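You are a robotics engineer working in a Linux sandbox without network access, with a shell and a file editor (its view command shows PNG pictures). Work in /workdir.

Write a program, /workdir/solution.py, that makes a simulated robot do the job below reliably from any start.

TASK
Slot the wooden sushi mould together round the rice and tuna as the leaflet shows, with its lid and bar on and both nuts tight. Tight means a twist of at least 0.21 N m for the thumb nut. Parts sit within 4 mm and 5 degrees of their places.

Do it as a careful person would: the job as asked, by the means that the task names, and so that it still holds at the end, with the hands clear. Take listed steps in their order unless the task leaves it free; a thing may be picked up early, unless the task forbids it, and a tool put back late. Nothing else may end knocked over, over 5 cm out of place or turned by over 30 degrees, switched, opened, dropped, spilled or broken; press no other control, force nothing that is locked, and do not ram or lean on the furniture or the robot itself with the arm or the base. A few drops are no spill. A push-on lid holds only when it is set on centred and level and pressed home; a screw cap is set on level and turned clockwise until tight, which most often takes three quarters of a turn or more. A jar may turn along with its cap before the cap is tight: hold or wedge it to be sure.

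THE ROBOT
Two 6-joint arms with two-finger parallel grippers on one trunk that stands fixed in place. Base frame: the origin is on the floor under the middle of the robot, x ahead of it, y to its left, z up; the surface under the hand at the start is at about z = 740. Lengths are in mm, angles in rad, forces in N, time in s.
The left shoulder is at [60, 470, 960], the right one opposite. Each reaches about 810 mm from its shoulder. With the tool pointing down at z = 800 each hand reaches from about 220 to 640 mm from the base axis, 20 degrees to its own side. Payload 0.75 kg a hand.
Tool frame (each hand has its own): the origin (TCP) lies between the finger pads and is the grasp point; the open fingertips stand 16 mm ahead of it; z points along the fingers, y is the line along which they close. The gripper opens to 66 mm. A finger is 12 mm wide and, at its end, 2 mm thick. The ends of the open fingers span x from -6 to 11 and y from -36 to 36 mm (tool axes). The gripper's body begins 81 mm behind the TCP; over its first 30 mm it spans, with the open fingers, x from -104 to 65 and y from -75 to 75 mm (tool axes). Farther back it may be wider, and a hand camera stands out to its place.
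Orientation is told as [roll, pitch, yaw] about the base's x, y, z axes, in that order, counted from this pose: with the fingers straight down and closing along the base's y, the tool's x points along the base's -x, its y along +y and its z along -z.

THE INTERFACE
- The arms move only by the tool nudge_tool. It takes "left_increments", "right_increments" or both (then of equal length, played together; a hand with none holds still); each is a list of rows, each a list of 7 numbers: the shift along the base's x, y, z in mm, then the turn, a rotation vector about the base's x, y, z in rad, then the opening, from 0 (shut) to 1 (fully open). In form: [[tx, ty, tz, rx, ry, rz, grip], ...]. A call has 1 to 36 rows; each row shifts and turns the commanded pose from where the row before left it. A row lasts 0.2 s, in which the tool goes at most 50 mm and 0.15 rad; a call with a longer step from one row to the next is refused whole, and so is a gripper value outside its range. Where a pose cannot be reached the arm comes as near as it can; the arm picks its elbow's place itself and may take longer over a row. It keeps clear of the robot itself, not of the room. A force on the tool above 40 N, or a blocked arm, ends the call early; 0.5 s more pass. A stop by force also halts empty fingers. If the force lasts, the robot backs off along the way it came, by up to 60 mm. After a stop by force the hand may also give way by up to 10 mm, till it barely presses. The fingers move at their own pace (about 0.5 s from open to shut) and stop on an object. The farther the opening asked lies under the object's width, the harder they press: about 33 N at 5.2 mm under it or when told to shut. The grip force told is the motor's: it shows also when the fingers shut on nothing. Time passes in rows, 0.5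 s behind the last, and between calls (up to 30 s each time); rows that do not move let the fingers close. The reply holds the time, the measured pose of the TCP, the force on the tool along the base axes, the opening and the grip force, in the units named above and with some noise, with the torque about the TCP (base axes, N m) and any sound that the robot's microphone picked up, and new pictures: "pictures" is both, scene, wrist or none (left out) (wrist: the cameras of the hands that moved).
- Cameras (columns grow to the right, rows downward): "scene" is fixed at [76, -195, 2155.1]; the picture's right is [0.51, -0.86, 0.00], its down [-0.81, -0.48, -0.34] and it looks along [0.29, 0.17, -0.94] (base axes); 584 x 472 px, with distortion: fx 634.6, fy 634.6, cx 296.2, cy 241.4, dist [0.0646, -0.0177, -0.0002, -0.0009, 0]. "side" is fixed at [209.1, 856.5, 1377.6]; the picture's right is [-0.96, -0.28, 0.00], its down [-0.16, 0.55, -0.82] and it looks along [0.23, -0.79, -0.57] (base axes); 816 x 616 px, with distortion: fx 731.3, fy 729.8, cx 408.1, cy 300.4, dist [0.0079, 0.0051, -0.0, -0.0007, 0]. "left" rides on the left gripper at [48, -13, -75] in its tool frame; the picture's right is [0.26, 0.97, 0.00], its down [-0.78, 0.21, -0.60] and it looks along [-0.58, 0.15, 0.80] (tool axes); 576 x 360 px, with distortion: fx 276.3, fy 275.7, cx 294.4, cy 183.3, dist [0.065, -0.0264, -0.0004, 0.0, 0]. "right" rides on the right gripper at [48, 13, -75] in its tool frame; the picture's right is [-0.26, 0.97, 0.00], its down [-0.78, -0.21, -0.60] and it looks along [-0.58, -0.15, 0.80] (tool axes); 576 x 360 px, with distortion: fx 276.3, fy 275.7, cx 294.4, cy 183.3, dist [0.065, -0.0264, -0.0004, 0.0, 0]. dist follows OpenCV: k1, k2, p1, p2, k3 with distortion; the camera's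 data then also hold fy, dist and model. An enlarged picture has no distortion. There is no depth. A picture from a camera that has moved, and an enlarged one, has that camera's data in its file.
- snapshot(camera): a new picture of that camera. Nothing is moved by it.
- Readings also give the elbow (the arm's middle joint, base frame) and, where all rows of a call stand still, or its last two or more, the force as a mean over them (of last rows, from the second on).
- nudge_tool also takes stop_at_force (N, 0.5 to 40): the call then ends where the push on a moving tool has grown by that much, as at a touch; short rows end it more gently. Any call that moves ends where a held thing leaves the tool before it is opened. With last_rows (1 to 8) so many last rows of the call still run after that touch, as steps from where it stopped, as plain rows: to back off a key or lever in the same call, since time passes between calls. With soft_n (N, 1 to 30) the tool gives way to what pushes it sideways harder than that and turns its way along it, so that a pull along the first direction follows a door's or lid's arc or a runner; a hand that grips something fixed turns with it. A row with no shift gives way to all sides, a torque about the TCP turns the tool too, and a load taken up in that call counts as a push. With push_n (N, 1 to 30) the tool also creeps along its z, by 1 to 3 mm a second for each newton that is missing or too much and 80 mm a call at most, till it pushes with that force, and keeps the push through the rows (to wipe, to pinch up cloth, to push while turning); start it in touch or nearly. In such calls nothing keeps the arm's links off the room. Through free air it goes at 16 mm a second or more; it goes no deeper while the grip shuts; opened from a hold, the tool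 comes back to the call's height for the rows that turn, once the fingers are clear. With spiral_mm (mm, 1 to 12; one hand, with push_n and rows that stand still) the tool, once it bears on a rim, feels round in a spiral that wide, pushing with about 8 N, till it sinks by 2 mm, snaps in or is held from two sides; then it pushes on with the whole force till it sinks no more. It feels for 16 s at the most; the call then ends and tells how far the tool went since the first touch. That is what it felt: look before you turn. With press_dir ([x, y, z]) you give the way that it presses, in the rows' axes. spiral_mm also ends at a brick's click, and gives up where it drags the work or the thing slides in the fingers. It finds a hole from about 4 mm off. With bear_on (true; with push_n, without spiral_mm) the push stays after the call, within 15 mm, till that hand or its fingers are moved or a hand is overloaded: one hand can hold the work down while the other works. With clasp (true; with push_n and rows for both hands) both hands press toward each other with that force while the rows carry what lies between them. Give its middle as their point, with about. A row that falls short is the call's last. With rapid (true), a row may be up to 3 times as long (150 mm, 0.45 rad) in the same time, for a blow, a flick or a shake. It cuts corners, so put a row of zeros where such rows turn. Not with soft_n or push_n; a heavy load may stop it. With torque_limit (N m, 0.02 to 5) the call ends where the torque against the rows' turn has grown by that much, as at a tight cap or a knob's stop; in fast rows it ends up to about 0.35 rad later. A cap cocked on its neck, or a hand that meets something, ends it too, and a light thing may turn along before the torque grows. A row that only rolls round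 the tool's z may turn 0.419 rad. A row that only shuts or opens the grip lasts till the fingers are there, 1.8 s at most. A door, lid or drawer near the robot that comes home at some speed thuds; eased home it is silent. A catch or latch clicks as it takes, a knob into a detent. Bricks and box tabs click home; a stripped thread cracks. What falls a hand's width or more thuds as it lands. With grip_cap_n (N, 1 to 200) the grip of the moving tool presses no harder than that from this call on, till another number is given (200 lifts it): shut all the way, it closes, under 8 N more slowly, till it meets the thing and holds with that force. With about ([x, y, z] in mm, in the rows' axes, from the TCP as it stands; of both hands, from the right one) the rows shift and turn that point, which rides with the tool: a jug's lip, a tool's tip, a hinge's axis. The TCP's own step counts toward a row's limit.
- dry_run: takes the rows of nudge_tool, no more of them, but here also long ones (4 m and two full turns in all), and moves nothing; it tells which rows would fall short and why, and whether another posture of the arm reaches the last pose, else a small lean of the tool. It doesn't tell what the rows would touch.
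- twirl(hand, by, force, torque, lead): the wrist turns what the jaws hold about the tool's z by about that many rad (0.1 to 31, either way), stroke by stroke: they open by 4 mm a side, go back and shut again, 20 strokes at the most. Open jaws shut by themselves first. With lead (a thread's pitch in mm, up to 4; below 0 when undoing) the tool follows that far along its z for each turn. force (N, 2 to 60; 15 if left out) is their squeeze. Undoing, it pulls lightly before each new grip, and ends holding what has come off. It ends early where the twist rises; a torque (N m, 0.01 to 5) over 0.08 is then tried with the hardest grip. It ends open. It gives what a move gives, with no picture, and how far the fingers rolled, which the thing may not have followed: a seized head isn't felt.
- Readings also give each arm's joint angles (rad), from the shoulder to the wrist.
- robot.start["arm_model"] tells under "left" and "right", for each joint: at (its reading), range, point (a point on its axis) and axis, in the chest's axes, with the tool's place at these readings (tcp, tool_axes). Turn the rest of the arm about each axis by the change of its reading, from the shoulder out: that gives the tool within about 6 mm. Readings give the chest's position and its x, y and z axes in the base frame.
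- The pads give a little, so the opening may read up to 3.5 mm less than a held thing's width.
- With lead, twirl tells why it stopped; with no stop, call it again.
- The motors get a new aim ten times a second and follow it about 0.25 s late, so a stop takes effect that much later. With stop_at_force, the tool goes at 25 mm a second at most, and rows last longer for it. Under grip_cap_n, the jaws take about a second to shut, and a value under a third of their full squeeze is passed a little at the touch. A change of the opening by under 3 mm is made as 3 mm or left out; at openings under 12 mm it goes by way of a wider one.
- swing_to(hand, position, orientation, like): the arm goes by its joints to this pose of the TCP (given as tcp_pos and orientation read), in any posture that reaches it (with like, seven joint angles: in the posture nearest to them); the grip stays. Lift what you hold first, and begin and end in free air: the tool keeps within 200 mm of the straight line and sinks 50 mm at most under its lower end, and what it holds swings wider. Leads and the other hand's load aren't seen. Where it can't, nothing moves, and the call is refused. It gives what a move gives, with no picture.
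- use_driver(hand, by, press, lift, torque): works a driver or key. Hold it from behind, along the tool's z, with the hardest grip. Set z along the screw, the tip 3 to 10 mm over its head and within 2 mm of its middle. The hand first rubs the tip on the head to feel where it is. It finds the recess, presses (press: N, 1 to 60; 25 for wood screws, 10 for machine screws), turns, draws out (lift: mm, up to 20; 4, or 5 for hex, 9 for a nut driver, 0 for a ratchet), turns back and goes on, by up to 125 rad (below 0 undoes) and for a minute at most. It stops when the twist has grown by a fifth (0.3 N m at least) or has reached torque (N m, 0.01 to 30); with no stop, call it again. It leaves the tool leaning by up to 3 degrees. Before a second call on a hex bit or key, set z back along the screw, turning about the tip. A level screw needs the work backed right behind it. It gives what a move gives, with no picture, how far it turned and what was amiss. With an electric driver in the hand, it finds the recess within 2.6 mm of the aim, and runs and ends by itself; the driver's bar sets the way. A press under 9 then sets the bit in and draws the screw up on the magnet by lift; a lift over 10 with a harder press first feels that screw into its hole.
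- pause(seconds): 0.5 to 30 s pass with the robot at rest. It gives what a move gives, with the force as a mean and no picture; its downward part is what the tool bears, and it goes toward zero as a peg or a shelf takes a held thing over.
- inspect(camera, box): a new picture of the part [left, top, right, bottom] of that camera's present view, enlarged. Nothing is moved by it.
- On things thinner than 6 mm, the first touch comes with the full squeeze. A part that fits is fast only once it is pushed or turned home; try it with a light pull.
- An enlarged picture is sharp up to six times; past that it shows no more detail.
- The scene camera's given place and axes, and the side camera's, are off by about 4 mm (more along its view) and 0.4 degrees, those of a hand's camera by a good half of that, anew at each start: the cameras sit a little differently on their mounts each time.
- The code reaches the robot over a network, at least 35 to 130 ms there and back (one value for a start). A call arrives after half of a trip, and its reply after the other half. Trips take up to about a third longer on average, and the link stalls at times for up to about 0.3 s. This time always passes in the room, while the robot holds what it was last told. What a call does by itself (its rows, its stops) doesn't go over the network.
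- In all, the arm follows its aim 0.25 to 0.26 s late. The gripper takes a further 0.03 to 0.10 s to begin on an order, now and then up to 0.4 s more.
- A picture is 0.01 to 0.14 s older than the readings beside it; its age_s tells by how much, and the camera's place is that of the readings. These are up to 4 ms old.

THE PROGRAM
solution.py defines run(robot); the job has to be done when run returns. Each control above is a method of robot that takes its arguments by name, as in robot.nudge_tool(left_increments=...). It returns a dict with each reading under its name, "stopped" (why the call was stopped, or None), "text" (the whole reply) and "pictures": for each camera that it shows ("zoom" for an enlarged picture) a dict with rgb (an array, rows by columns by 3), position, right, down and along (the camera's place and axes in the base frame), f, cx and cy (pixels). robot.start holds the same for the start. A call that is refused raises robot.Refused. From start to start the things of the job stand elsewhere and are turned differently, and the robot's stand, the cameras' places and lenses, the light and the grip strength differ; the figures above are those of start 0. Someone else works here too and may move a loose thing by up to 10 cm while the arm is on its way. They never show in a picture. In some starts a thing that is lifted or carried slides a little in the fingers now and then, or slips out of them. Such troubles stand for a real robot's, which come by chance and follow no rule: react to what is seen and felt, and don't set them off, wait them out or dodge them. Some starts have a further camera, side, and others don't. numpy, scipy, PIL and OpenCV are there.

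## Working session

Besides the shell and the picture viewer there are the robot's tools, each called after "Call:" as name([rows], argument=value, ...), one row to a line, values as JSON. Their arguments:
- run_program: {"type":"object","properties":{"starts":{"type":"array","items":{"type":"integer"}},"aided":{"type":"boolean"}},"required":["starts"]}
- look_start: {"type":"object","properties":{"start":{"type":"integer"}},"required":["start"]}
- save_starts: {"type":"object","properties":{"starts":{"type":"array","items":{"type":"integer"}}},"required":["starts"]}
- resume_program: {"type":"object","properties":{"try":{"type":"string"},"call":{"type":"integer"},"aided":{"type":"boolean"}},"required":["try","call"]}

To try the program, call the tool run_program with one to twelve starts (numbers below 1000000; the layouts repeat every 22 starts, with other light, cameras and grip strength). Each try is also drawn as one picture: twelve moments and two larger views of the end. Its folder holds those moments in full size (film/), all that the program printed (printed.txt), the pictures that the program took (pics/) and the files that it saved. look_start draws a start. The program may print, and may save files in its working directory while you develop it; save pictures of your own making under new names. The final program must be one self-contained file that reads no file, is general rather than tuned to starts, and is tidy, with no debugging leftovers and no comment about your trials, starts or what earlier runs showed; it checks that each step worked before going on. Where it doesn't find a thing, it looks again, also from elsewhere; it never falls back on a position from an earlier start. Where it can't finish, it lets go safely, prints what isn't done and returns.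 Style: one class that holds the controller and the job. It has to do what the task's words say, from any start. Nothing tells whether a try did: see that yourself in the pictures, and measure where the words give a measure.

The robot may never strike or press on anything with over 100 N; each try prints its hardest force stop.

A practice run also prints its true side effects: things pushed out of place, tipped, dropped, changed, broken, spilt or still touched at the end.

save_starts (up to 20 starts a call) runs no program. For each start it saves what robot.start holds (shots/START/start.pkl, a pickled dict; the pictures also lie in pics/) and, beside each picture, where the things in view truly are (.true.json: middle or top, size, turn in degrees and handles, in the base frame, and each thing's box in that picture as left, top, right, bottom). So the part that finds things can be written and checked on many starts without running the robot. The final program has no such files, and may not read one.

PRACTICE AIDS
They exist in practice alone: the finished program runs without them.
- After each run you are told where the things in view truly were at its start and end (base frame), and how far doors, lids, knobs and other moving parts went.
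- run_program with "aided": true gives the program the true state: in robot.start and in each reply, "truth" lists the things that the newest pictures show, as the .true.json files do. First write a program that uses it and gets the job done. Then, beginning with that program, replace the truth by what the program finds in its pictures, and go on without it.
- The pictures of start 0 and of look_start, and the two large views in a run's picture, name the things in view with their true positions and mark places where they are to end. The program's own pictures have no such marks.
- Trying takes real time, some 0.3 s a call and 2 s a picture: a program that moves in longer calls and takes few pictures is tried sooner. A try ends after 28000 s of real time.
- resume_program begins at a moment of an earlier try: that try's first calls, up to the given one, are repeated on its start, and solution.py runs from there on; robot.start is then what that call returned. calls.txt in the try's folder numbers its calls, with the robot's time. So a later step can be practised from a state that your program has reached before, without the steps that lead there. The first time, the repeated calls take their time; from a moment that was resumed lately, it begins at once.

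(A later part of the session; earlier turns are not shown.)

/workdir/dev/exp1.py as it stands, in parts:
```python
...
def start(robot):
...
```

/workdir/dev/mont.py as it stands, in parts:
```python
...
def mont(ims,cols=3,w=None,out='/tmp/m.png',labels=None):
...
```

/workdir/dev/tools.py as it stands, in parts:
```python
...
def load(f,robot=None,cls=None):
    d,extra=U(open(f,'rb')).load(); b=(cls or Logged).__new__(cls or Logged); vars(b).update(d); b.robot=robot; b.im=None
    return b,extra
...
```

```bash
cd /workdir; cat dev/src/e_motion.py
```

```text
    # -------------------------------------------------------------- moving

    def other(self, arm):
        return self.right if arm is self.left else self.left

    def aim(self, arm, hand, near=None):
        """The joint readings at which the hand truly has this pose."""
        local = inverse(self.where(arm.parent)) @ hand @ inverse(moved(arm.rest, self.state[arm.slot]))
        return solve(arm.chain, local, near) - self.state[arm.bias]

    def take(self, reply):
        """Takes in a move's reply; the farther a hand has gone, the less is known of its place."""
        self.reply = reply
        for arm in self.arms:
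            before = arm.reading
            self.read(arm)
            gone = norm(offset(before, arm.reading) * np.repeat((1, 150), 3))
            kept = np.exp(-(gone + 15 * (gone > 0.3)) / 400)
            self.state[arm.slot] *= kept
            self.doubt[arm.slot] *= kept
            self.doubt[:, arm.slot] *= kept
            self.loosen(arm, (1 - kept ** 2) * WANDER)

    def row(self, arm, frame):
        """The row that takes the commanded pose on to this one. The robot rounds rows to 0.1 mm and 0.01 degree."""
        shift, turn = (frame - arm.sent)[:3, 3].round(1), np.radians(np.degrees(rotvec(frame @ inverse(arm.sent))).round(2))
        arm.sent = pose(arm.sent[:3, 3] + shift, (pose(turn=turn) @ arm.sent)[:3, :3])
        return [*shift.tolist(), *turn.tolist(), arm.grip]

    def send(self, commands, **options):
        """Plays joint commands, given for each arm that moves, as rows. False if they were cut short."""
        rows = {arm: [] for arm in commands}
        for angles in zip(*commands.values()):
            ends = [forward(arm.chain, each)[0] for arm, each in zip(commands, angles)]
            steps = [offset(arm.sent, end) for arm, end in zip(commands, ends)]
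            count = int(max(max(norm(step[:3]) / 46, norm(step[3:]) / 0.14) for step in steps)) + 1
            for arm, start, step in zip(commands, [arm.sent for arm in commands], steps):
                rows[arm] += [self.row(arm, moved(start, step * (index + 1) / count)) for index in range(count)]
        for first in range(0, len(rows[arm]), 36):
            self.take(self.robot.nudge_tool(**options, **{
                arm.name + '_increments': each[first:first + 36] for arm, each in rows.items()}))
            if self.reply['stopped'] or 'out of reach' in self.reply['text']:
                for arm in commands:
                    self.lose_track(arm)
                return False
        return True

    def lose_track(self, arm):
        """After a call that ends by itself, the commanded pose is known only to be near the measured one."""
        arm.target = arm.stuck = arm.angles
        arm.sent, arm.anchored = forward(arm.chain, arm.angles)[0], False

    def anchor(self, arm):
        """In free air, sets the commanded pose to what it is taken to be."""
        frame = arm.parent.rest @ arm.sent
        self.take(self.robot.swing_to(
            hand=arm.name, position=frame[:3, 3].tolist(), like=np.insert(arm.angles, 2, 0).tolist(),
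            orientation=Rotation.from_matrix(frame[:3, :3] @ DOWN).as_euler('xyz').tolist()))
        arm.anchored = True

    def commands(self, arm, path):
        """The commands that take the joints along the path in spite of their sag and friction."""
        commands = []
        for angles in path:
            ahead = (angles - arm.stuck) * arm.way
            back = ahead < -0.002
            arm.way, arm.stuck = np.where(back, -arm.way, arm.way), np.where(back | (ahead > 0), angles, arm.stuck)
            commands.append(angles + arm.trim + arm.way * FRICTION)
            commands[-1][2] = max(commands[-1][2], LEAST_BEND)
        arm.target = path[-1]
        return commands

    def learn(self, arm, most):
        """Puts the joints' miss of their aim down to the arm's sag, up to so many rad."""
        miss = (arm.target - arm.angles).clip(-most, most)
        arm.trim = (arm.trim + miss - 0.55 * miss.clip(-0.004, 0.004)).clip(-0.1, 0.1)

    def follow(self, arm, path, learn=0.03, **options):
        """Takes the joints along a path; False if the arm was stopped."""
        done = self.send({arm: self.commands(arm, path)}, **options)
        self.learn(arm, learn)
        return done

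    def line(self, arm, start, end, pace):
        """Joint angles from one set to another, with the hand's height changing evenly; pace is in mm a row."""
        first, last = (forward(arm.chain, angles)[0] for angles in (start, end))
        swing = np.abs(end - start) @ (0.6, 0.4, 0.4, 0.6, 0.5, 0.6)
        count = int(max(norm(last[:3, 3] - first[:3, 3]), 300 * swing) / pace) + 1
        path = []
        for share in np.arange(1, count) / count:
            angles = start + share * (end - start)
            frame = forward(arm.chain, angles)[0]
            frame[2, 3] = first[2, 3] + share * (last[2, 3] - first[2, 3])
            path.append(solve(arm.chain, within_reach(frame), angles))
        return [*path, end]

    def go(self, arm, hand, pace=6.0, learn=0.03):
        """Moves the hand straight on to a true pose nearby."""
        start, end = (forward(arm.chain, angles)[0]
                      for angles in (arm.target, self.aim(arm, self.reachable(arm, hand), arm.target)))
        step = offset(start, end)
        count, path = int(max(norm(step[:3]), 150 * norm(step[3:])) / pace) + 1, [arm.target]
        for share in np.arange(1, count + 1) / count:
            path.append(solve(arm.chain, moved(start, share * step), path[-1]))
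        return self.follow(arm, path[1:], learn)

    def glide(self, arm, hand, lead, learn=0.03):
        """Comes to a pose from a little way off, slowly and with every joint sliding, which lands best."""
        end = self.aim(arm, hand, arm.angles)
        run = end - self.aim(arm, self.reachable(arm, pose(lead) @ hand), end)
        way = np.where(np.abs(run) > 0.002, np.sign(run), (1, 1, 1, -1, 1, 1))
        start = end - way * np.maximum(np.abs(run), RUN_UP)
        path = self.line(arm, arm.target, start, 10.0)
        count = max(10, round(norm(lead) / 3))
        return self.follow(arm, [*path, start, *np.linspace(start, end, count + 1)[1:]], learn)

    def wiggle(self, arm, hand, radius):
        """Circles the hand level round a pose, which works a part past the edges that it rests on."""
        turns = np.arange(1, 21) * np.pi / 4
        radii = radius * np.minimum(turns / np.pi, (turns[-1] - turns) / np.pi).clip(max=1)
        return self.follow(arm, [self.aim(arm, pose(each * np.array([np.cos(turn), np.sin(turn), 0])) @ hand, arm.target)
                                 for each, turn in zip(radii, turns)], learn=0)

    def reachable(self, arm, hand):
        """The pose, drawn toward the shoulder if it lies beyond the arm's reach."""
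        stand = self.where(arm.parent)
        return stand @ within_reach(inverse(stand) @ hand)

    def obstacles(self, *but):
        """All that the arms must keep clear of, as (solid, pose)."""
        found = [(DECK, np.eye(4))] + [(part.model, self.where(part)) for part in self.parts if part not in but]
        return found + [(DESK, self.where(self.board))] if self.board else found

    def room(self, arm, angles, gap, obstacles, load=()):
        """The arm's least clearance at these readings, with its load given as (solid, pose in the hand)."""
        solids = self.arm_solids(arm, angles, fingers(round(gap), True))[:3]
        solids += [(model, solids[0][1] @ frame) for model, frame in load]
        return min(separation(model, other, back @ frame) - 4 * (model in (HAND_BODY, LINK))
                   for model, back in [(model, inverse(frame)) for model, frame in solids] for other, frame in obstacles)

    def travel(self, arm, hand):
        """Takes the hand to a pose in free air, over whatever is in the way."""
        start, hand = self.where(arm), self.reachable(arm, hand)
        obstacles = self.obstacles(arm.held) + self.arm_solids(self.other(arm))
        load = [(arm.held.model, self.relation(arm, arm.held)[0])] if arm.held else []
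        end, pace, routes = self.aim(arm, hand), 25 if arm.held else 32, []
        for rise in range(0, 181, 30):
            height = max(start[2, 3], hand[2, 3]) + rise
            up, over = (self.aim(arm, self.reachable(arm, lifted(frame, height - frame[2, 3])), near)
                        for frame, near in ((start, arm.angles), (hand, end)))
            across = self.line(arm, up, over, pace)
            room = min(self.room(arm, angles, arm.gap, obstacles, load) for angles in [up, *across])
            routes.append((room, self.line(arm, arm.target, up, pace) + across + self.line(arm, over, end, pace / 2)))
            if room > 18 or height > 1030:
                break
        room, path = max(routes, key=lambda route: route[0])
        self.log('travel', arm.name, hand[:3, 3], 'room', round(room), 'rise', rise)
        if not self.follow(arm, path):
            raise Setback(f'the {arm.name} arm was stopped on its way')
        if not arm.anchored:
            self.anchor(arm)

    def set_grip(self, arm, gap, squeeze=200):
        arm.grip = float(np.clip(gap / FULL_GAP, 0, 1))
        self.take(self.robot.nudge_tool(grip_cap_n=squeeze, **{
            arm.name + '_increments': [self.row(arm, arm.sent)] * (2 if gap else 8)}))

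    def view_pose(self, arm, target, azimuth, elevation, distance):
        """The hand's pose from which its camera sees the target just over the fingertips."""
        sight = -pose(turn=Z * azimuth)[:3, :3] @ (np.cos(elevation), 0, np.sin(elevation))
        ray = arm.camera.rest[:3, :3] @ unit(Z - 0.2 * Y)
        turn = Rotation.align_vectors([sight, unit(np.cross(Z, sight))], [ray, Y], weights=[100, 1])[0].as_matrix()
        return pose(target - sight * distance - turn @ arm.camera.rest[:3, 3], turn)

    def stand_by(self, arm, hand):
        """Takes the open hand to this pose, unless it is there."""
        if norm(offset(self.where(arm), self.reachable(arm, hand)) * np.repeat((1, 150), 3)) > 30:
            arm.grip = 1.0
            self.travel(arm, hand)

    def park(self, arm):
        """Takes the hand back over the robot's deck, out of the scene camera's view of the table."""
        self.stand_by(arm, pinch((70, 190 * arm.side, 1010), -arm.side * np.pi / 2, 0))

    def watch(self, arm):
        """Takes the hand to where its camera sees the other hand work at the mould."""
        self.stand_by(arm, self.view_pose(arm, apply(self.where(self.base), 60 * Z), arm.side, 0.6, 400))
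```

```bash
cd /workdir; cat dev/src/f_handle.py
```

```text
    # -------------------------------------------------------------- choosing a grasp

    def strain(self, arm, hand):
        """A cost for how far the arm must stretch or fold to have its hand at this pose."""
        away = norm(apply(hand, WRIST) - arm.shoulder)
        return np.inf if away > STRETCH else (max(away - 520, 300 - away, 0) / 30) ** 2

    def feasible(self, arm, hand, gap, obstacles, margin=1.5):
        """Whether the joints allow this pose with some play, and the arm touches nothing there."""
        angles, (least, most) = self.aim(arm, hand), arm.chain.limits.T
        return ((np.minimum(angles - least, most - angles) > (0.2, 0.05, 0.3, 0.3, 0.2, 0.25)).all() and angles[4] > 0.3
                and self.room(arm, angles, gap, obstacles) > margin)

    def fittings(self, arm, hold, seat):
        """The seat in each of the turns in which a part that is held so could go into it, with a cost."""
        if abs(hold[0, 3]) > 50 or seat.kind == 'nut' and hold[2, 2] > -0.997:
            return []
        goals = [seat.goal @ pose(turn=Z * spin) for spin in spins(seat.kind)]
        base = self.where(self.base)
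        costs = [self.strain(arm, lifted(base @ goal @ hold, seat.hover + 10)) for goal in goals]
        return [(cost, Record(**{**vars(seat), 'on': self.base, 'goal': goal}))
                for cost, goal in zip(costs, goals) if cost < np.inf]

    def drop(self, seat, hold):
        """From how high a part that is held so must be let go, for the fingertips to stay above the seat's floor."""
        return max(seat.floor - apply(seat.goal @ hold, fingers(12).probes)[:, 2].min(), 0)

    def fits_in(self, arm, part, seat, hold, margin=1.5):
        """Whether the hand has room to let go of the part at this seat."""
        hand = self.where(seat.on) @ lifted(seat.goal, self.drop(seat, hold)) @ hold
        return self.feasible(arm, hand, HOLDS[part.name].width + RELEASE, self.obstacles(part), margin)

    def plan(self, part, seat):
        """The arm and grasp that take the part to its seat, or failing that, nearer to it."""
        frame, options = self.where(part), []
        for arm, grasp in itertools.product(self.arms, grasps(part.name)):
            cost = grasp.cost + self.strain(arm, frame @ grasp.askew)
            if cost < np.inf:
                options += [(cost + more, arm, grasp, goal)
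                            for more, goal in [(DETOUR, None), *self.fittings(arm, grasp.square, seat)]]
        obstacles = self.obstacles()
        takes = functools.lru_cache(maxsize=None)(
            lambda arm, grasp: self.feasible(arm, frame @ grasp.askew, HOLDS[part.name].width + OPENING, obstacles))
        for cost, arm, grasp, goal in sorted(options, key=lambda option: option[0]):
            if takes(arm, grasp) and (goal is None or self.fits_in(arm, part, goal, grasp.square)):
                self.log('PLAN', part.name, arm.name, 'cost', round(cost, 1), 'direct' if goal is not None else 'DETOUR', grasp.square[:3, 3], 'pitch', np.arccos(-grasp.square[2, 2]).round(2), 'roll', grasp.roll)
                return arm, grasp
        raise Setback(f'no hand can take the {part.name}')

    # -------------------------------------------------------------- taking and setting down

    def close_in(self, arm, part, hold, gap):
        """Brings the open fingers round a part, looking on the way; hold is the hand's pose in the part's frame."""
        def hand(rise=0):
            return lifted(self.where(part) @ hold, rise)

        def check():
            if not self.sight(arm.camera, part, NUDGED):
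                raise Setback(f'the {part.name} is not where it was')

        self.set_grip(arm, FULL_GAP)
        self.travel(arm, hand(90))
        check()
        self.set_grip(arm, gap)
        self.travel(arm, hand(50))
        self.glide(arm, hand(25), 25 * Z)
        check()
        for attempt in range(6):
            self.glide(arm, hand(), 25 * Z, learn=0.006)
            check()
            miss = np.abs((self.where(arm) - hand())[:3, 3])
            self.log('  close_in', (self.where(arm) - hand())[:3, 3])
            if (miss < np.array([1.5, 1.5, 0.8]) * (1 + attempt / 4)).all():
                return
            if attempt and miss[2] > 5:
                break
        raise Setback(f'the fingers do not get round the {part.name}')

    def slide_doubt(self, arm):
        across = carried(self.relation(arm, arm.held)[0])
        return across @ SLID @ across.T

    def check_hold(self, arm, watched=False):
        """Makes sure that the part is still in the fingers, and looks whether it has slid there."""
        part = arm.held
        if arm.gap < HOLDS[part.name].width - 6:
            raise Setback(f'the {part.name} is not in the fingers')
        self.sight(arm.camera, part, self.slide_doubt(arm))
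        if watched:
            self.sight(self.other(arm).camera, part, self.slide_doubt(arm), [self.base, part])
        self.log('  hold', arm.gap, offset(np.eye(4), pose(turn=DOWN) @ self.relation(part, arm)[0]) * np.repeat((1, 57.3), 3))

    def pick(self, arm, part, grasp):
        hold = HOLDS[part.name]
        self.close_in(arm, part, grasp.askew, hold.width + OPENING)
        self.set_grip(arm, 0, hold.squeeze)
        arm.held, part.model = part, SQUEEZED.get(part.name, part.model)
        self.attach(part, arm)
        # The fingers bring the part into their middle and square it.
        x, y, _ = part.rest[:3, :3].T
        square = Rotation.align_vectors([Y * np.sign(y[1])], [y])[0].as_matrix() if part.name != 'nut' else np.eye(3)
        part.rest = pose(FINGERTIP, square) @ pose(-FINGERTIP) @ part.rest
        part.rest[1, 3] = 0
        across = carried(part.rest)
        self.loosen(part, across @ spread(0.6, (0.8, 0.8, 0.5)) @ across.T * (1 + 30 * abs(grasp.roll)) ** 2)
        self.go(arm, lifted(self.where(arm), 35), pace=5)
        self.check_hold(arm)
        self.look(arm.camera)

    def inspect_work(self, arm, part):
        """Looks at a part that was just let go through both hands' cameras; True if one of them finds it."""
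        return any([self.sight(self.other(arm).camera, part, SETTLED, [self.base, part]), self.sight(arm.camera, part, SETTLED)])

    def carrying(self, arm, seat, rise=0.0):
        """The hand's pose at which the part that it holds is this high over the seat."""
        return self.where(seat.on) @ lifted(seat.goal, rise) @ self.relation(arm.held, arm)[0]

    def astray(self, part, seat, rise=0.0):
        """How far each corner of the part is from its place, along the axes of what it is to sit on."""
        return apply(self.relation(seat.on, part)[0], part.model.box) - apply(lifted(seat.goal, rise), part.model.box)

    def align(self, arm, seat):
        """Holds the part right over its seat."""
        part, lead = arm.held, self.where(seat.on)[:3, :3] @ seat.lead
        for attempt in range(12):
            if not self.glide(arm, self.carrying(arm, seat, seat.hover), lead, learn=0.008 if attempt else 0.02):
                raise Setback(f'the {part.name} has met something over its place')
            limit = seat.fit * (1 + attempt / 8)
            first = np.abs(self.astray(part, seat, seat.hover)).max(0)
            if attempt % 4 == 0 or first[:2].max() < limit:
                self.check_hold(arm, watched=True)
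                miss = np.abs(self.astray(part, seat, seat.hover)).max(0)
                self.log('  align', attempt, first, miss)
                if miss[:2].max() < limit and miss[2] < 3:
                    return

    def lower(self, arm, seat, bottom):
        """Lowers the part from its hover in short steps, and wiggles it where it is held up."""
        def lag():
            miss = self.astray(arm.held, seat, rise)
            self.log('  lower', round(rise), miss.mean(0), np.abs(miss).max(0), self.reply[arm.name + '_contact_force'])
            return miss[:, 2].mean()

        for rise in np.linspace(seat.hover, bottom, int((seat.hover - bottom) / 5) + 2)[1:]:
            self.go(arm, self.carrying(arm, seat, rise), pace=2.0, learn=0)
            if lag() < 2.2 or not seat.entry:
                self.learn(arm, 0.005 * (rise > seat.entry))
            elif not any(self.wiggle(arm, self.carrying(arm, seat, rise - radius), radius) and lag() < 2.2
                         for radius in (1.5, 2.5, 3.5)):
                break

    def let_go(self, arm, parent):
        """Opens the fingers and lifts the hand off."""
        part, arm.held = arm.held, None
        part.model = MODELS[part.name]
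        self.attach(part, parent)
        self.set_grip(arm, HOLDS[part.name].width + (OPENING if HOLDS[part.name].width > 20 else RELEASE))
        self.go(arm, lifted(self.where(arm), 45), pace=5)
        self.set_grip(arm, FULL_GAP)
        self.loosen(part, spread(1, 1))

    def bring(self, arm, seat):
        self.travel(arm, pose(self.where(seat.on)[:3, :3] @ seat.lead) @ self.carrying(arm, seat, seat.hover + 5))
        self.loosen(arm.held, self.slide_doubt(arm) / 50)
        self.check_hold(arm, watched=True)

    def set_down(self, arm, seat):
        """Sets the part into its seat and lets go of it."""
        part = arm.held
        self.bring(arm, seat)
        for _ in range(4):
            self.align(arm, seat)
            bottom = self.drop(seat, self.relation(part, arm)[0])
            self.lower(arm, seat, bottom)
            self.loosen(part, self.slide_doubt(arm) / 50)
            self.check_hold(arm, watched=True)
            self.log('  down', self.astray(part, seat).mean(0), np.abs(self.astray(part, seat)).max(0))
            self.film(part)
            if self.astray(part, seat)[:, 2].mean() < max(bottom + 2.5, seat.entry - 5):
                break
            self.go(arm, self.carrying(arm, seat, seat.hover + 5), pace=4, learn=0)
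        else:
            raise Setback(f'the {part.name} does not go in')
        self.let_go(arm, seat.on)
        found = self.inspect_work(arm, part)
        self.log('  RELEASED', part.name, found, offset(seat.goal, self.relation(seat.on, part)[0]) * np.repeat((1, 57.3), 3))

    def press_home(self, arm, part, seat, turn):
        """Presses a part that stands proud in its seat down with the shut fingers, turned so in the part's frame."""
        hold = HOLDS[part.name]
        for depth in (5, 9, 13, 17):
            miss = offset(seat.goal, self.relation(seat.on, part)[0])
            if self.astray(part, seat)[:, 2].max() < 1.3:
                return
            self.set_grip(arm, 0)
            for share in (1, 0.5, 0):
                spot = (share * hold.reach * np.clip(-miss[4] / 0.012, -1, 1), 0, hold.top + 5 * abs(turn[2, 0]))
                hand = self.where(part) @ pose(spot, turn) @ pose(-FINGERTIP)
                if self.strain(arm, hand) < np.inf and self.feasible(arm, hand, 0, self.obstacles(part), 4):
                    break
            self.travel(arm, lifted(hand, 30))
            self.glide(arm, lifted(hand, 3), 20 * Z)
            pressed = pose(self.where(part)[:3, 0] * np.clip(-3 * miss[0], -4, 4) - Z * (depth + miss[2])) @ hand
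            self.go(arm, pressed, pace=2.0, learn=0)
            self.log('  press', depth, spot, (self.where(arm) - hand)[:3, 3], self.reply[arm.name + '_contact_force'])
            self.wiggle(arm, pressed, 2.0)
            self.log('  press', (self.where(arm) - hand)[:3, 3], self.reply[arm.name + '_contact_force'])
            self.go(arm, lifted(hand, 45), pace=6)
            self.set_grip(arm, FULL_GAP)
            self.loosen(part, spread((1, 0.4, 1 + miss[2]), 1))
            found = self.inspect_work(arm, part)
            self.log('  PRESSED', part.name, found, offset(seat.goal, self.relation(seat.on, part)[0]) * np.repeat((1, 57.3), 3))

    def free_spot(self, arm, seat):
        """A seat on the board for the held part, from where a hand can take it on well."""
        part, board = arm.held, self.where(self.board)
        hold, now = self.relation(part, arm)[0], self.relation(self.board, part)[0]
        above = lifted(self.where(self.base) @ seat.goal, seat.hover) @ pose(turn=DOWN)
        next_arm = min(self.arms, key=lambda each: norm(apply(above, WRIST) - each.shoulder) - 70 * (each is arm))
        options = []
        for x, y, turn in itertools.product(range(-380, 381, 20), range(-130, 131, 20), np.linspace(-1.2, 1.2, 7)):
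            goal = pose((x, y, self.board.model.high[2]), Z * (heading(now[:, 0]) + turn))
            if (np.abs(apply(goal, part.model.box)[:, :2]) < self.board.model.high[:2] - 8).all():
                cost = self.strain(arm, board @ goal @ hold) + 2 * self.strain(next_arm, board @ goal @ pose(turn=DOWN))
                options.append((cost + turn ** 2 + norm((goal - now)[:3, 3]) / 100, goal))
        others = [(each.model, self.where(each)) for each in self.parts if each not in (part, self.board)] + self.clips
        for cost, goal in sorted(options, key=lambda option: option[0]):
            back = inverse(board @ goal)
            spot = Record(on=self.board, goal=goal, entry=0, hover=8, lead=25 * Z, fit=6, floor=0)
            if (cost < np.inf and all(separation(part.model, model, back @ frame) > 25 for model, frame in others)
                    and self.fits_in(arm, part, spot, hold)):
                self.log('  spot', (board @ goal)[:3, 3], cost)
                return spot
        raise Setback(f'there is no room to put the {part.name} down')

    def fitting(self, arm, seat):
        """The seat, turned the way that suits the hand's present hold; None if no way does."""
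        hold = self.relation(arm.held, arm)[0]
        for _, turned in sorted(self.fittings(arm, hold, seat), key=lambda option: option[0]):
            if self.fits_in(arm, arm.held, turned, hold, -2):
                return turned
        return None

    # -------------------------------------------------------------- bringing the base within reach

    def base_is_ready(self):
        """Whether the base lies flat on the table, before the board and along it."""
        flat = self.relation(self.board, self.base)[0]
        beyond = apply(flat, self.base.model.box)[:, 1].max() - self.board.model.low[1]
        self.log('ready?', beyond, flat[:3, 3], np.degrees(rotvec(flat)))
        return -35 < beyond < -1 and abs(flat[1, 0]) < 0.15

    def route(self):
        """Poses in which the base slides off the board, to lie before it and along it, past the other parts."""
        board, flat = self.where(self.board), self.relation(self.board, self.base)[0]
        deck = strung(np.array([DECK.high[0], -400, 0]), np.array([DECK.high[0], 400, 0]))[::4]
        points = [apply(self.where(part), part.model.probes[::3]) for part in self.parts
                  if part not in (self.base, self.board)]
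        points = apply(inverse(board), np.concatenate([deck, *points])) @ (1, 1j, 0)
        start, share = np.r_[flat[:2, 3], 150 * heading(flat[:, 0])], np.linspace(0, 1, 17)[:, None]
        middle, front = apply(inverse(board), (270, -30, 0))[0], self.board.model.low[1] - self.base.model.high[1] - 12
        bends, routes = np.c_[3 * share * (1 - share) ** 2, 3 * share ** 2 * (1 - share)], []
        for turn in [each for each in (-np.pi, 0, np.pi) if abs(150 * each - start[2]) < 300]:
            genes, scatter = np.zeros(7), np.full(7, 40.0)
            for _ in range(6):
                tries = genes + scatter * self.random.standard_normal((120, 7))
                ends = np.array([middle, front, 150 * turn]) + tries[:, None, 6:] * X
                paths = start + share * (ends - start) + bends @ tries[:, :6].reshape(-1, 2, 3)
                local = (points - paths @ [[1], [1j], [0]]) * np.exp(-1j * paths[..., 2:] / 150)
                gaps = np.maximum(abs(local.real) - self.base.model.high[0], abs(local.imag) - self.base.model.high[1])
                costs = (((15 - gaps.min(2)).clip(0) ** 2).sum(1) / 30 + norm(np.diff(paths, axis=1)).sum(1) / 40
                         + (tries[:, 6] / 25) ** 2 + np.diff(paths[..., 1]).clip(0).sum(1) / 10)
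                best = np.argsort(costs)[:15]
                genes, scatter = tries[best].mean(0), tries[best].std(0) + 3
                routes.append((costs[best[0]], paths[best[0]], gaps[best[0]].min(1)))
        cost, path, gaps = min(routes, key=lambda route: route[0])
        self.log('route', cost, gaps.round(), path[0], path[-1])
        tilt = rotvec(pose(turn=-Z * start[2] / 150) @ flat)
        return [board @ pose((x, y, flat[2, 3] * left), Z * turn / 150) @ pose(turn=tilt * left)
                for (x, y, turn), left in zip(path, 1 - share[:, 0])]

    def post_holds(self, frames, facing):
        """Each hand's pose on a post, in the base's frame, that is good at all these poses of the base; or None."""
        found, obstacles = {}, [self.obstacles(self.base) + [(self.base.model, frame)] for frame in frames]
        for arm in self.arms:
            holds = [(4 * pitch ** 2, pinch((POST * arm.side * facing, 0, 66), spin, pitch))
                     for spin in spins('nut') for pitch in np.linspace(-0.8, 0.8, 9)]
            holds = [(cost + max(self.strain(arm, frame @ hold) for frame in frames), hold) for cost, hold in holds]
            for cost, hold in sorted(holds, key=lambda option: option[0]):
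                if cost == np.inf:
                    return None
                angles = np.array([self.aim(arm, frame @ hold) for frame in frames])
                if np.ptp(angles[:, 5]) < 3 and all(self.feasible(arm, frame @ hold, 45, near, 8)
                                                    for frame, near in zip(frames, obstacles)):
                    found[arm] = hold
                    self.log('post', arm.name, cost, np.arccos(-hold[2, 2]))
                    obstacles = [near + self.arm_solids(arm, each) for near, each in zip(obstacles, angles)]
                    break
            else:
                return None
        return found

    def slide_base(self):
        """Slides the base by its two posts toward where both hands reach all of it, as far as one grasp serves."""
        route = self.route()
        facing = np.sign(route[-1][1, 0])
        for count in (17, 11, 7, 4):
            holds = self.post_holds([route[0], route[count // 2], route[count - 1]], facing)
            if holds:
                break
        else:
            raise Setback('the hands cannot take the posts of the base')
        route = route[:count]
        self.log('stage', count)
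        for arm in self.arms:
            self.close_in(arm, self.base, holds[arm], 45)
        for arm in self.arms:
            self.set_grip(arm, 0)
        self.log('posts', [arm.gap for arm in self.arms])
        holds = {arm: self.relation(self.base, arm)[0] for arm in self.arms}
        posts = np.array([holds[arm][:3, 3] for arm in self.arms])
        lead, last = np.zeros(3), {arm: arm.angles for arm in self.arms}
        for frame in [*route[1:], *[route[-1]] * 3]:
            drawn = pose(frame[:3, 3] + lead * (1, 1, 0), Z * lead[2]) @ pose(turn=frame[:3, :3])
            paths = {arm: np.linspace(last[arm], self.aim(arm, self.reachable(arm, drawn @ holds[arm]), last[arm]), 5)[1:]
                     for arm in self.arms}
            if not self.send({arm: self.commands(arm, path) for arm, path in paths.items()}):
                break
            last = {arm: path[-1] for arm, path in paths.items()}
            wanted, hands = apply(frame, posts), np.array([self.where(arm)[:3, 3] for arm in self.arms])
            miss = np.r_[(wanted - hands).mean(0)[:2], wrap(heading(wanted[0] - wanted[1]) - heading(hands[0] - hands[1]))]
            lead = (lead + 0.6 * miss).clip((-40, -40, -0.25), (40, 40, 0.25))
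            self.log('  slide', miss * (1, 1, 57.3), (wanted - hands)[:, 2], lead * (1, 1, 57.3), [self.reply[arm.name + '_contact_force'] for arm in self.arms])
        self.send({arm: self.commands(arm, [arm.angles] * 3) for arm in self.arms})
        self.base.rest = pose(-np.r_[miss[:2], 0]) @ frame @ pose(turn=-Z * miss[2])
        self.base.parent, self.state[self.base.slot] = None, 0
        self.loosen(self.base, spread(5, 2))
        for arm in self.arms:
            self.set_grip(arm, 45)
        for arm in self.arms:
            self.go(arm, lifted(self.where(arm), 95), pace=10)
            self.set_grip(arm, FULL_GAP)
        for arm in self.arms:
            self.watch(arm)
        for camera in (self.scene, self.left.camera, self.right.camera):
            self.look(camera, [self.base])
```

```bash
cd /workdir; cat dev/exp2.py dev/tools.py dev/ed.py dev/v.py dev/seg.sh dev/build.py; cat solution.py; ls runs | tail -20; df -h /workdir | tail -1
```

```text
from tools import *
def calibrate(b):
    for arm in b.arms: b.anchor(arm)
    for arm in b.arms: b.park(arm)
    b.look(b.scene); b.look(b.scene,[b.board])
    for arm in b.arms:
        b.find_fingertips(arm,b.photograph(arm.camera)); b.flush()
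        for az,t in ((2.0,apply(b.where(b.base),[0,0,20])),(2.9,[450,arm.side*250,760]),(1.0,[400,arm.side*150,760])):
            b.travel(arm,b.view_pose(arm,np.array(t),arm.side*az,1.0,360)); b.look(arm.camera)
        b.log(arm.name,b.state[arm.bias]*57.3,deg(b.state[arm.parent.slot]),deg(b.state[arm.camera.slot]),'trim',arm.trim*1e3)
        b.travel(arm,pinch((350,arm.side*400,980),0,0))
def face_base(b):
    if b.where(b.base)[1,0]<0:
        T=pose(turn=Z*np.pi); n=b.add_node('base',b.base,T,spread(.01,.01),model=b.base.model); b.attach(n,None); b.parts[b.parts.index(b.base)]=n; b.base=n
def recover(b):
    for arm in b.arms:
        if arm.held:
            if arm.gap>HOLDS[arm.held.name].width-6: b.set_down(arm,b.free_spot(arm,SEATS[0]))
            else: b.attach(arm.held,None); arm.held.model=MODELS[arm.held.name]; arm.held=None
    for arm in b.arms: b.set_grip(arm,66 if arm.gap<8 else arm.gap+6); b.go(arm,lifted(b.where(arm),60)); b.park(arm)
    b.photograph(b.scene); T=[t for t in b.robot.truth if t['name'] in KIND]
    for kind in MODELS:
        P=b.kind(kind); Q=[t for t in T if KIND[t['name']]==kind]; d=lambda p,t:norm(apply(b.where(p),p.model.middle)-t['centre'])
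        while P and Q:
            p,t=min(itertools.product(P,Q),key=lambda x:d(*x)); P.remove(p); Q.remove(t)
            if d(p,t)>10:
                b.log('MOVED',kind,apply(b.where(p),p.model.middle),t['centre'],t['yaw'],t['tilt'])
                if t['tilt']>35: raise RuntimeError('fallen '+kind)
                p.parent=None; p.rest=truepose(t); b.state[p.slot]=0; b.doubt[p.slot]=0; b.doubt[:,p.slot]=0; b.loosen(p,spread(4,(t['tilt']+.5,t['tilt']+.5,1))); p.goal=None
    b.look(b.scene,[b.board])
def nut(b,arm,part,s,probe):
    def tell():
        b.sight(b.other(arm).camera,part,spread((.2,.2,2),.2),[part]); B=[t for t in b.robot.truth if t['name']=='mould base']
        b.log('TRUE',[(np.array(t['centre'])-(B[0]['centre'] if B else 0),t['yaw']) for t in b.robot.truth if t['name']=='thumb nut' and t['centre'][2]>850],'est',b.relation(b.base,part)[0][:3,3],'hand',b.relation(b.base,arm)[0][:3,3])
    def twist(): return round(float(np.array(b.reply[arm.name+'_moment'])@arm.reading[:3,2]),3)
    def hand(dz=0): return b.where(b.base)@pinch((s.goal[0,3],0,b.relation(b.base,part)[0][2,3]+4+15.7+dz),0,0)
    def at(H,roll):
        q=b.aim(arm,H); return H@pose(turn=Z*(roll-q[5]))
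    b.mark('nuton'); b.set_grip(arm,46); b.travel(arm,at(hand(40),-2.7))
    for k in range(12):
        b.glide(arm,at(hand(),-2.7),12*Z,learn=0.006); tell(); b.set_grip(arm,0,15); t0=twist()
        end=b.aim(arm,at(hand(-1.3),2.7),arm.target); end[5]=2.7
        ok=b.follow(arm,list(np.linspace(arm.target,end,41)[1:]),0,torque_limit=0.25)
        b.log('STROKE',k,ok,'q6',arm.angles[5],'gap',arm.gap,'tw',t0,twist(),b.reply[arm.name+'_contact_force'],b.reply[arm.name+'_gripper_force'])
        b.loosen(part,spread((.05,.05,1),.05))
        if not ok or twist()>.25: break
        b.set_grip(arm,46)
    tell(); b.mark('nutlow'); b.set_grip(arm,46); b.glide(arm,at(hand(),-1.5),12*Z,learn=0.006)
    if not arm.anchored: b.go(arm,at(hand(40),-1.5)); b.anchor(arm); b.glide(arm,at(hand(),-1.5),25*Z); b.glide(arm,at(hand(),-1.5),12*Z,learn=0.006)
    for cap in probe:
        b.set_grip(arm,0,cap); L=[]
        for k in range(14):
            q=arm.target.copy(); q[5]+=0.015 if k<8 else 0.05; b.follow(arm,[q]*3,0); L.append((round(float(arm.angles[5]),3),twist()))
        b.log('TIGHT',cap,b.reply[arm.name+'_gripper_force'],L); tell()
    b.set_grip(arm,46); b.go(arm,lifted(b.where(arm),50))
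def install(b,seat):
    for _ in range(3):
        part=min([p for p in b.kind(seat.kind) if not p.goal],key=lambda p:norm(b.where(p)[:3,3]-(b.where(b.base)@seat.goal)[:3,3]))
        arm,grasp=b.plan(part,seat); b.watch(b.other(arm)); b.pick(arm,part,grasp); s=b.fitting(arm,seat); turn=b.relation(part,arm)[0][:3,:3]
        b.set_down(arm,s or b.free_spot(arm,seat))
        if s:
            part.goal=seat
            if 'wall' in seat.kind or seat.kind=='bar': b.press_home(arm,part,s,turn)
            if seat.kind=='nut': nut(b,arm,part,s,(15,25,200) if seat is SEATS[-1] else (15,))
            return
def tries(b,f):
    for _ in range(4):
        try: return f()
        except Setback as e: b.log('SETBACK',e); recover(b)
    raise RuntimeError('gave up')
def slide(b):
    for _ in range(4):
        if not b.base_is_ready(): b.slide_base()
def run(robot):
    global robot0; robot0=robot.start
    b=begin(robot); b.from_truth(); start=int(os.getcwd().split('start')[-1])
    try:
        calibrate(b); b.mark('calibrated'); tries(b,lambda:slide(b))
        face_base(b); b.log('base',deg(offset(np.eye(4),b.relation(b.board,b.base)[0]))); b.mark('slid')
        for i,seat in enumerate(SEATS):
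            if start in (6,12) and i<8: continue
            tries(b,lambda:install(b,seat)); b.mark(f'seat{i}')
    except Exception: b.log(traceback.format_exc()); print(traceback.format_exc()[-60:])
    b.flush()
import sys; sys.path.insert(0,'/workdir/dev')
from main import *
import main
from mont import mont
import pickle,time,os,io,traceback
np.set_printoptions(precision=1,suppress=True,linewidth=200)
KIND={'mould base':'base','rice bar':'rice','tuna slice':'tuna','long wall':'long wall','end wall':'end wall','mould lid':'lid','clamp bar':'bar','thumb nut':'nut','black cutting board':'board'}
def truepose(t):
    k=KIND[t['name']]; yaw=np.radians(t['yaw'])
    if k=='board' and np.sin(yaw)>0: yaw+=np.pi
    T=pose(t['centre'],[0,0,yaw])@pose(-MODELS[k].middle)
    if k=='board': T[2,3]=740
    return T
def dots(im,px,cols,k):
    for u,c in zip((px+.5)*k-.5,cols):
        if abs(u).max()<1e4: cv2.circle(im,(int(u[0]*16),int(u[1]*16)),int(11*k),c,-1,cv2.LINE_AA,4)
def canvas(v,k=1.5): return cv2.resize(v.rgb[:,:,::-1],None,fx=k,fy=k,interpolation=cv2.INTER_CUBIC)
def drawfit(im,v,edges,fit,k=1.5):
    dots(im,np.concatenate([project(v,apply(f,e[:,:3])) for f,e in zip(fit.frames,edges)]),[(0,255,0) if f>.35 else (255,0,255) for f in fit.found],k)
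def deg(x): x=np.array(x,float); x[...,3:]*=57.3; return x
SHARED={**{('m',k):v for k,v in MODELS.items()},**{('q',k):v for k,v in SQUEEZED.items()},**{('s',i):v for i,v in enumerate(SEATS)}}
class P(pickle.Pickler):
    ids={id(v):k for k,v in SHARED.items()}
    def persistent_id(self,o): return self.ids.get(id(o))
class U(pickle.Unpickler):
    def persistent_load(self,k): return SHARED[tuple(k)]
def load(f,robot=None,cls=None):
    d,extra=U(open(f,'rb')).load(); b=(cls or Logged).__new__(cls or Logged); vars(b).update(d); b.robot=robot; b.im=None
    return b,extra
class Counting:
    def __init__(s,r): s.r=r; s.n=0; s.start=r.start; s.Refused=r.Refused
    def __getattr__(s,k):
        if k=='truth': return None
        def f(**kw):
            s.n+=1; r=getattr(s.r,k)(**kw)
            if r.get('truth'): s.truth=r['truth']
            return r
        return f
class Logged(MouldBuilder):
    n=0; im=None; quiet=False
    def log(self,*a):
        if self.quiet: return
        with open('log.txt','a') as f: print(f"[{self.reply.get('time',0):.0f}]",*[round(x,2) if isinstance(x,float) else x for x in a],file=f)
    def save(self,f,extra=None):
        os.makedirs(os.path.dirname(f),exist_ok=True)
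        d={k:v for k,v in vars(self).items() if k not in('robot','im')}; d['reply']={k:v for k,v in self.reply.items() if k!='pictures'}
        P(open(f,'wb')).dump((d,extra))
    def mark(self,name): self.flush(); self.save(f'state/{name}.pkl'); self.log('MARK',name,'call',self.robot.n)
    def flush(self):
        if self.im is not None:
            os.makedirs('fit',exist_ok=True); cv2.imwrite(f'fit/{self.n:03d}_{self.cam}.jpg',self.im); self.im=None; self.log('    pic',self.n,self.cam,*self.txt)
    def photograph(self,camera,points=None):
        self.flush(); v=super().photograph(camera,points); self.n+=1; self.im=canvas(v); self.cam=camera.name; self.txt=[]
        self.save(f'look/{self.n:03d}.pkl',(camera.name,{k:x for k,x in vars(v).items() if k!='image'})); return v
    def note(self,view,camera,parts,frames,edges,fit):
        if self.im is None: return
        drawfit(self.im,view,edges,fit); self.txt+=[f'{p.name[:3]}{s*100:.0f}/{len(e)}' for p,s,e in zip(parts,fit.support,edges)]+['|']
    def look(self,*a,**k):
        r=super().look(*a,**k); self.flush(); return r
    def reconsider(self,view,camera,part,doubt):
        T=self.where(part); self.shifted=0; r=super().reconsider(view,camera,part,doubt)
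        if self.shifted>1: self.log('  SHIFTED',camera.name,part.name,deg(offset(T,self.where(part))))
        return r
    def loosen(self,node,doubt): self.shifted=getattr(self,'shifted',0)+1; super().loosen(node,doubt)
    def sight(self,camera,part,*a,**k):
        r=super().sight(camera,part,*a,**k); self.txt+=[self.versus(part)]; self.flush(); return r
    def versus(self,part):
        T=getattr(self.robot,'truth',None) or []; B=[t for t in T if t['name']=='mould base']; c=apply(self.where(part),part.model.middle)
        P=sorted([t for t in T if KIND.get(t['name'])==part.name],key=lambda t:norm(c-t['centre']))
        if not P: return ''
        if B and part is not self.base: self.gauge=apply(self.where(self.base),self.base.model.middle)-B[0]['centre']
        return f"ERR{c-P[0]['centre']-getattr(self,'gauge',0)} yaw {np.degrees(wrap(heading(self.where(part)[:,0])-np.radians(P[0]['yaw']),np.pi)):.1f} tilt {np.degrees(np.arccos(min(1,self.where(part)[2,2]))):.1f}/{P[0]['tilt']}"
    def take(self,reply):
        super().take(reply); t=reply['text']
        if reply['stopped'] or 'out of reach' in t: self.log('STOP',reply['stopped'],t[-200:].replace('\n',' / ') if not reply['stopped'] else '')
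        for k in reply:
            if 'sound' in k or 'heard' in k: self.log('SOUND',reply[k])
    def from_truth(self,truth=None):
        for t in truth or self.robot.start['truth']:
            if t['name'] in KIND: self.add_part(KIND[t['name']],truepose(t),spread(1.5,(t['tilt']+.5,t['tilt']+.5,.6)))
        self.base=self.kind('base')[0]; self.board=self.kind('board')[0]; self.clips=[(p.model,self.where(p)) for p in self.parts if 'wall' in p.name]
    def kind(self,k): return [p for p in self.parts if p.name==k]
    def film(self,part,half=110):
        if not getattr(self,'side',None): return
        v=self.side; p=apply(inverse(v.frame),apply(self.where(part),part.model.middle)); u=project(v,p); h=half*v.f/p[2]
        box=np.clip([u[0]-h*1.32,u[1]-h,u[0]+h*1.32,u[1]+h],0,np.r_[v.size,v.size])
        try: im=self.robot.inspect(camera='side',box=[int(x) for x in box])['pictures']['zoom']['rgb']
        except Exception: return
        os.makedirs('side',exist_ok=True); cv2.imwrite(f"side/{self.reply['time']:04.0f}.jpg",im[:,:,::-1])
def begin(robot):
    b=Logged(Counting(robot))
    if 'side' in robot.start['pictures']: b.side=make_view(robot.start['pictures']['side']); b.side.image=b.side.rgb=None
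    return b
def lookview(extra):
    v=extra[1]; return make_view(dict(rgb=v['rgb'],right=v['frame'][:3,0],down=v['frame'][:3,1],along=v['frame'][:3,2],position=v['frame'][:3,3],f=v['f'],cx=v['centre'][0],cy=v['centre'][1]))
def why(b,arm,hand,gap,obstacles):
    q=b.aim(arm,hand); names={id(v):k for k,v in MODELS.items()}; names.update({id(DECK):'deck',id(DESK):'desk'})
    S=b.arm_solids(arm,q,fingers(round(gap),True))[:3]
    r=min((separation(m,o,inverse(f)@g)-4*(n!='fing'),n,names.get(id(o),'arm')) for n,(m,f) in zip(('fing','body','link'),S) for o,g in obstacles)
    return q.round(2).tolist(),round(r[0],1),r[1:]
def sub(f,a,b):
    f='/workdir/dev/'+f; s=open(f).read(); assert s.count(a)==1,(f,s.count(a),a); open(f,'w').write(s.replace(a,b))
def swap(f,start,end,new):
    f='/workdir/dev/'+f; s=open(f).read(); a=s.index(start); b=s.index(end,a+1) if end else len(s); open(f,'w').write(s[:a]+new+s[b:])
A='src/a_geometry.py';B='src/b_vision.py';C='src/c_models.py';D='src/d_estimate.py';M='src/e_motion.py';H='src/f_handle.py';J='src/g_job.py'
import sys; sys.path.insert(0,'/workdir/dev')
from tools import *
# v.py RUN cols width n1 n2 ... [c:l,t,r,b fractions]
run=sys.argv[1]; ims=[];L=[]; crop=None
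for a in sys.argv[4:]:
    if a.startswith('c:'): crop=[float(x) for x in a[2:].split(',')]; continue
    if a.startswith('r'): b,e=load(f'/workdir/runs/{run}/look/{int(a[1:]):03d}.pkl'); im=cv2.resize(e[1]['rgb'][:,:,::-1],None,fx=1.5,fy=1.5,interpolation=cv2.INTER_CUBIC)
    elif a.startswith('s'):
        import glob; f=min(glob.glob(f'/workdir/runs/{run}/side/*.jpg'),key=lambda f:abs(int(f[-8:-4])-int(a[1:]))); im=cv2.imread(f)
    else:
        import glob; im=cv2.imread(glob.glob(f'/workdir/runs/{run}/fit/{int(a):03d}_*')[0])
    if crop: h,w=im.shape[:2]; im=im[int(crop[1]*h):int(crop[3]*h),int(crop[0]*w):int(crop[2]*w)]
    ims.append(im); L.append(a)
mont(ims,int(sys.argv[2]),int(sys.argv[3]),labels=L)
#!/bin/bash
# seg.sh RUN t0 t1 [grep -v pattern]
awk -v a=$2 -v b=$3 '{t=substr($1,2)+0} t>=a&&t<=b' /workdir/runs/$1/log.txt | grep -Ev "${4:-zzzz}" | sed -E -e 's/  +/ /g' -e 's/pic ([0-9]+) ([a-z]+) .*\| (.*)\| (.*)\| ERR/p\1 \2 \3\4 ERR/' -e 's/STOP time.*stopped/STOP/' | cut -c1-${5:-130}
import glob,sys
open('/workdir/dev/main.py','w').write(''.join(open(f).read() for f in sorted(glob.glob('/workdir/dev/src/*.py'))))
import sys; sys.path.insert(0,'/workdir/dev')
from exp2 import run
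022_start5
022_start9
023_start0
023_start10
023_start11
023_start12
023_start13
023_start3
023_start5
023_start6
023_start7
023_start8
024_start0
024_start11
024_start12
024_start3
024_start5
024_start6
024_start7
024_start8
/dev/vda        252G  9.1G   73G  12% /
```

```bash
cd /workdir; cat dev/mont.py dev/layouts.py; ls shots/0 shots/0/pics; python - <<'E'
import sys; sys.path.insert(0,'dev')
from tools import *
ims=[];L=[]
for s in range(0,12):
    d=pickle.load(open(f'shots/{s}/start.pkl','rb')); ims.append(d['pictures']['scene']['rgb'][:,:,::-1]); L.append(str(s))
mont(ims,3,530,labels=L)
E
```

```text
import sys,cv2,numpy as np,glob
def mont(ims,cols=3,w=None,out='/tmp/m.png',labels=None):
    w=w or ims[0].shape[1]
    ims=[cv2.resize(i,(w,int(i.shape[0]*w/i.shape[1])),interpolation=cv2.INTER_AREA if w<i.shape[1] else cv2.INTER_CUBIC) for i in ims]
    h=max(i.shape[0] for i in ims)
    ims=[np.vstack([i,np.zeros((h-i.shape[0],w,3),np.uint8)]) for i in ims]
    for k,i in enumerate(ims):
        if labels: cv2.putText(i,str(labels[k]),(4,16),0,0.5,(0,255,255),1)
    while len(ims)%cols: ims.append(np.zeros_like(ims[0]))
    cv2.imwrite(out,np.vstack([np.hstack(ims[i:i+cols]) for i in range(0,len(ims),cols)]))
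if __name__=='__main__':
    cols=int(sys.argv[1]); w=int(sys.argv[2]); fs=sys.argv[3:]
    mont([cv2.imread(f) for f in fs],cols,w,labels=[f.split('/')[-1][:-4] for f in fs])
import sys; sys.path.insert(0,'/workdir/dev')
import json,glob,numpy as np,cv2
from mont import mont
DIM={'mould base':(290,130),'long wall':(220,12),'end wall':(110,12),'mould lid':(157,48),'clamp bar':(290,26),'thumb nut':(30,30),'rice bar':(155,46),'tuna slice':(76,46),'black cutting board':(800,300)}
COL={'mould base':(120,200,230),'long wall':(150,220,250),'end wall':(40,120,230),'mould lid':(100,230,200),'clamp bar':(40,60,150),'thumb nut':(0,220,255),'rice bar':(255,255,255),'tuna slice':(0,0,255),'black cutting board':(70,70,70)}
def things(s):
    out=[]
    for f in sorted(glob.glob(f'/workdir/shots/{s}/pics/000_*.true.json')):
        d=json.load(open(f)); d=d if isinstance(d,list) else d['things']
        for t in d:
            if not any(o['name']==t['name'] and np.linalg.norm(np.array(o['centre'])-t['centre'])<3 for o in out): out.append(t)
    return out
if __name__=='__main__':
    ims=[]
    for s in range(22):
        im=np.full((270,480,3),20,np.uint8); P=lambda x,y:(int(240-y*.4),int(310-x*.4))
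        cv2.line(im,P(180,600),P(180,-600),(200,200,200),1)
        for y in(470,-470): cv2.circle(im,P(60,y),int(590*.4),(90,60,60),1)
        for t in sorted(things(s),key=lambda t:'board' not in t['name']):
            if t['name'] not in DIM: continue
            l,w=DIM[t['name']]; a=np.radians(t['yaw']); c=np.array(t['centre'][:2]); R=np.array([[np.cos(a),-np.sin(a)],[np.sin(a),np.cos(a)]])
            pts=np.array([P(*(c+R@[i*l/2,j*w/2])) for i,j in((1,1),(1,-1),(-1,-1),(-1,1))]); cv2.fillPoly(im,[pts],COL[t['name']],cv2.LINE_AA)
        ims.append(im)
    mont(ims,4,labels=list(range(22)))
shots/0:
pics
start.pkl

shots/0/pics:
000_left.json
000_left.png
000_left.true.json
000_right.json
000_right.png
000_right.true.json
000_scene.json
000_scene.png
000_scene.true.json
000_side.json
000_side.png
000_side.true.json
```

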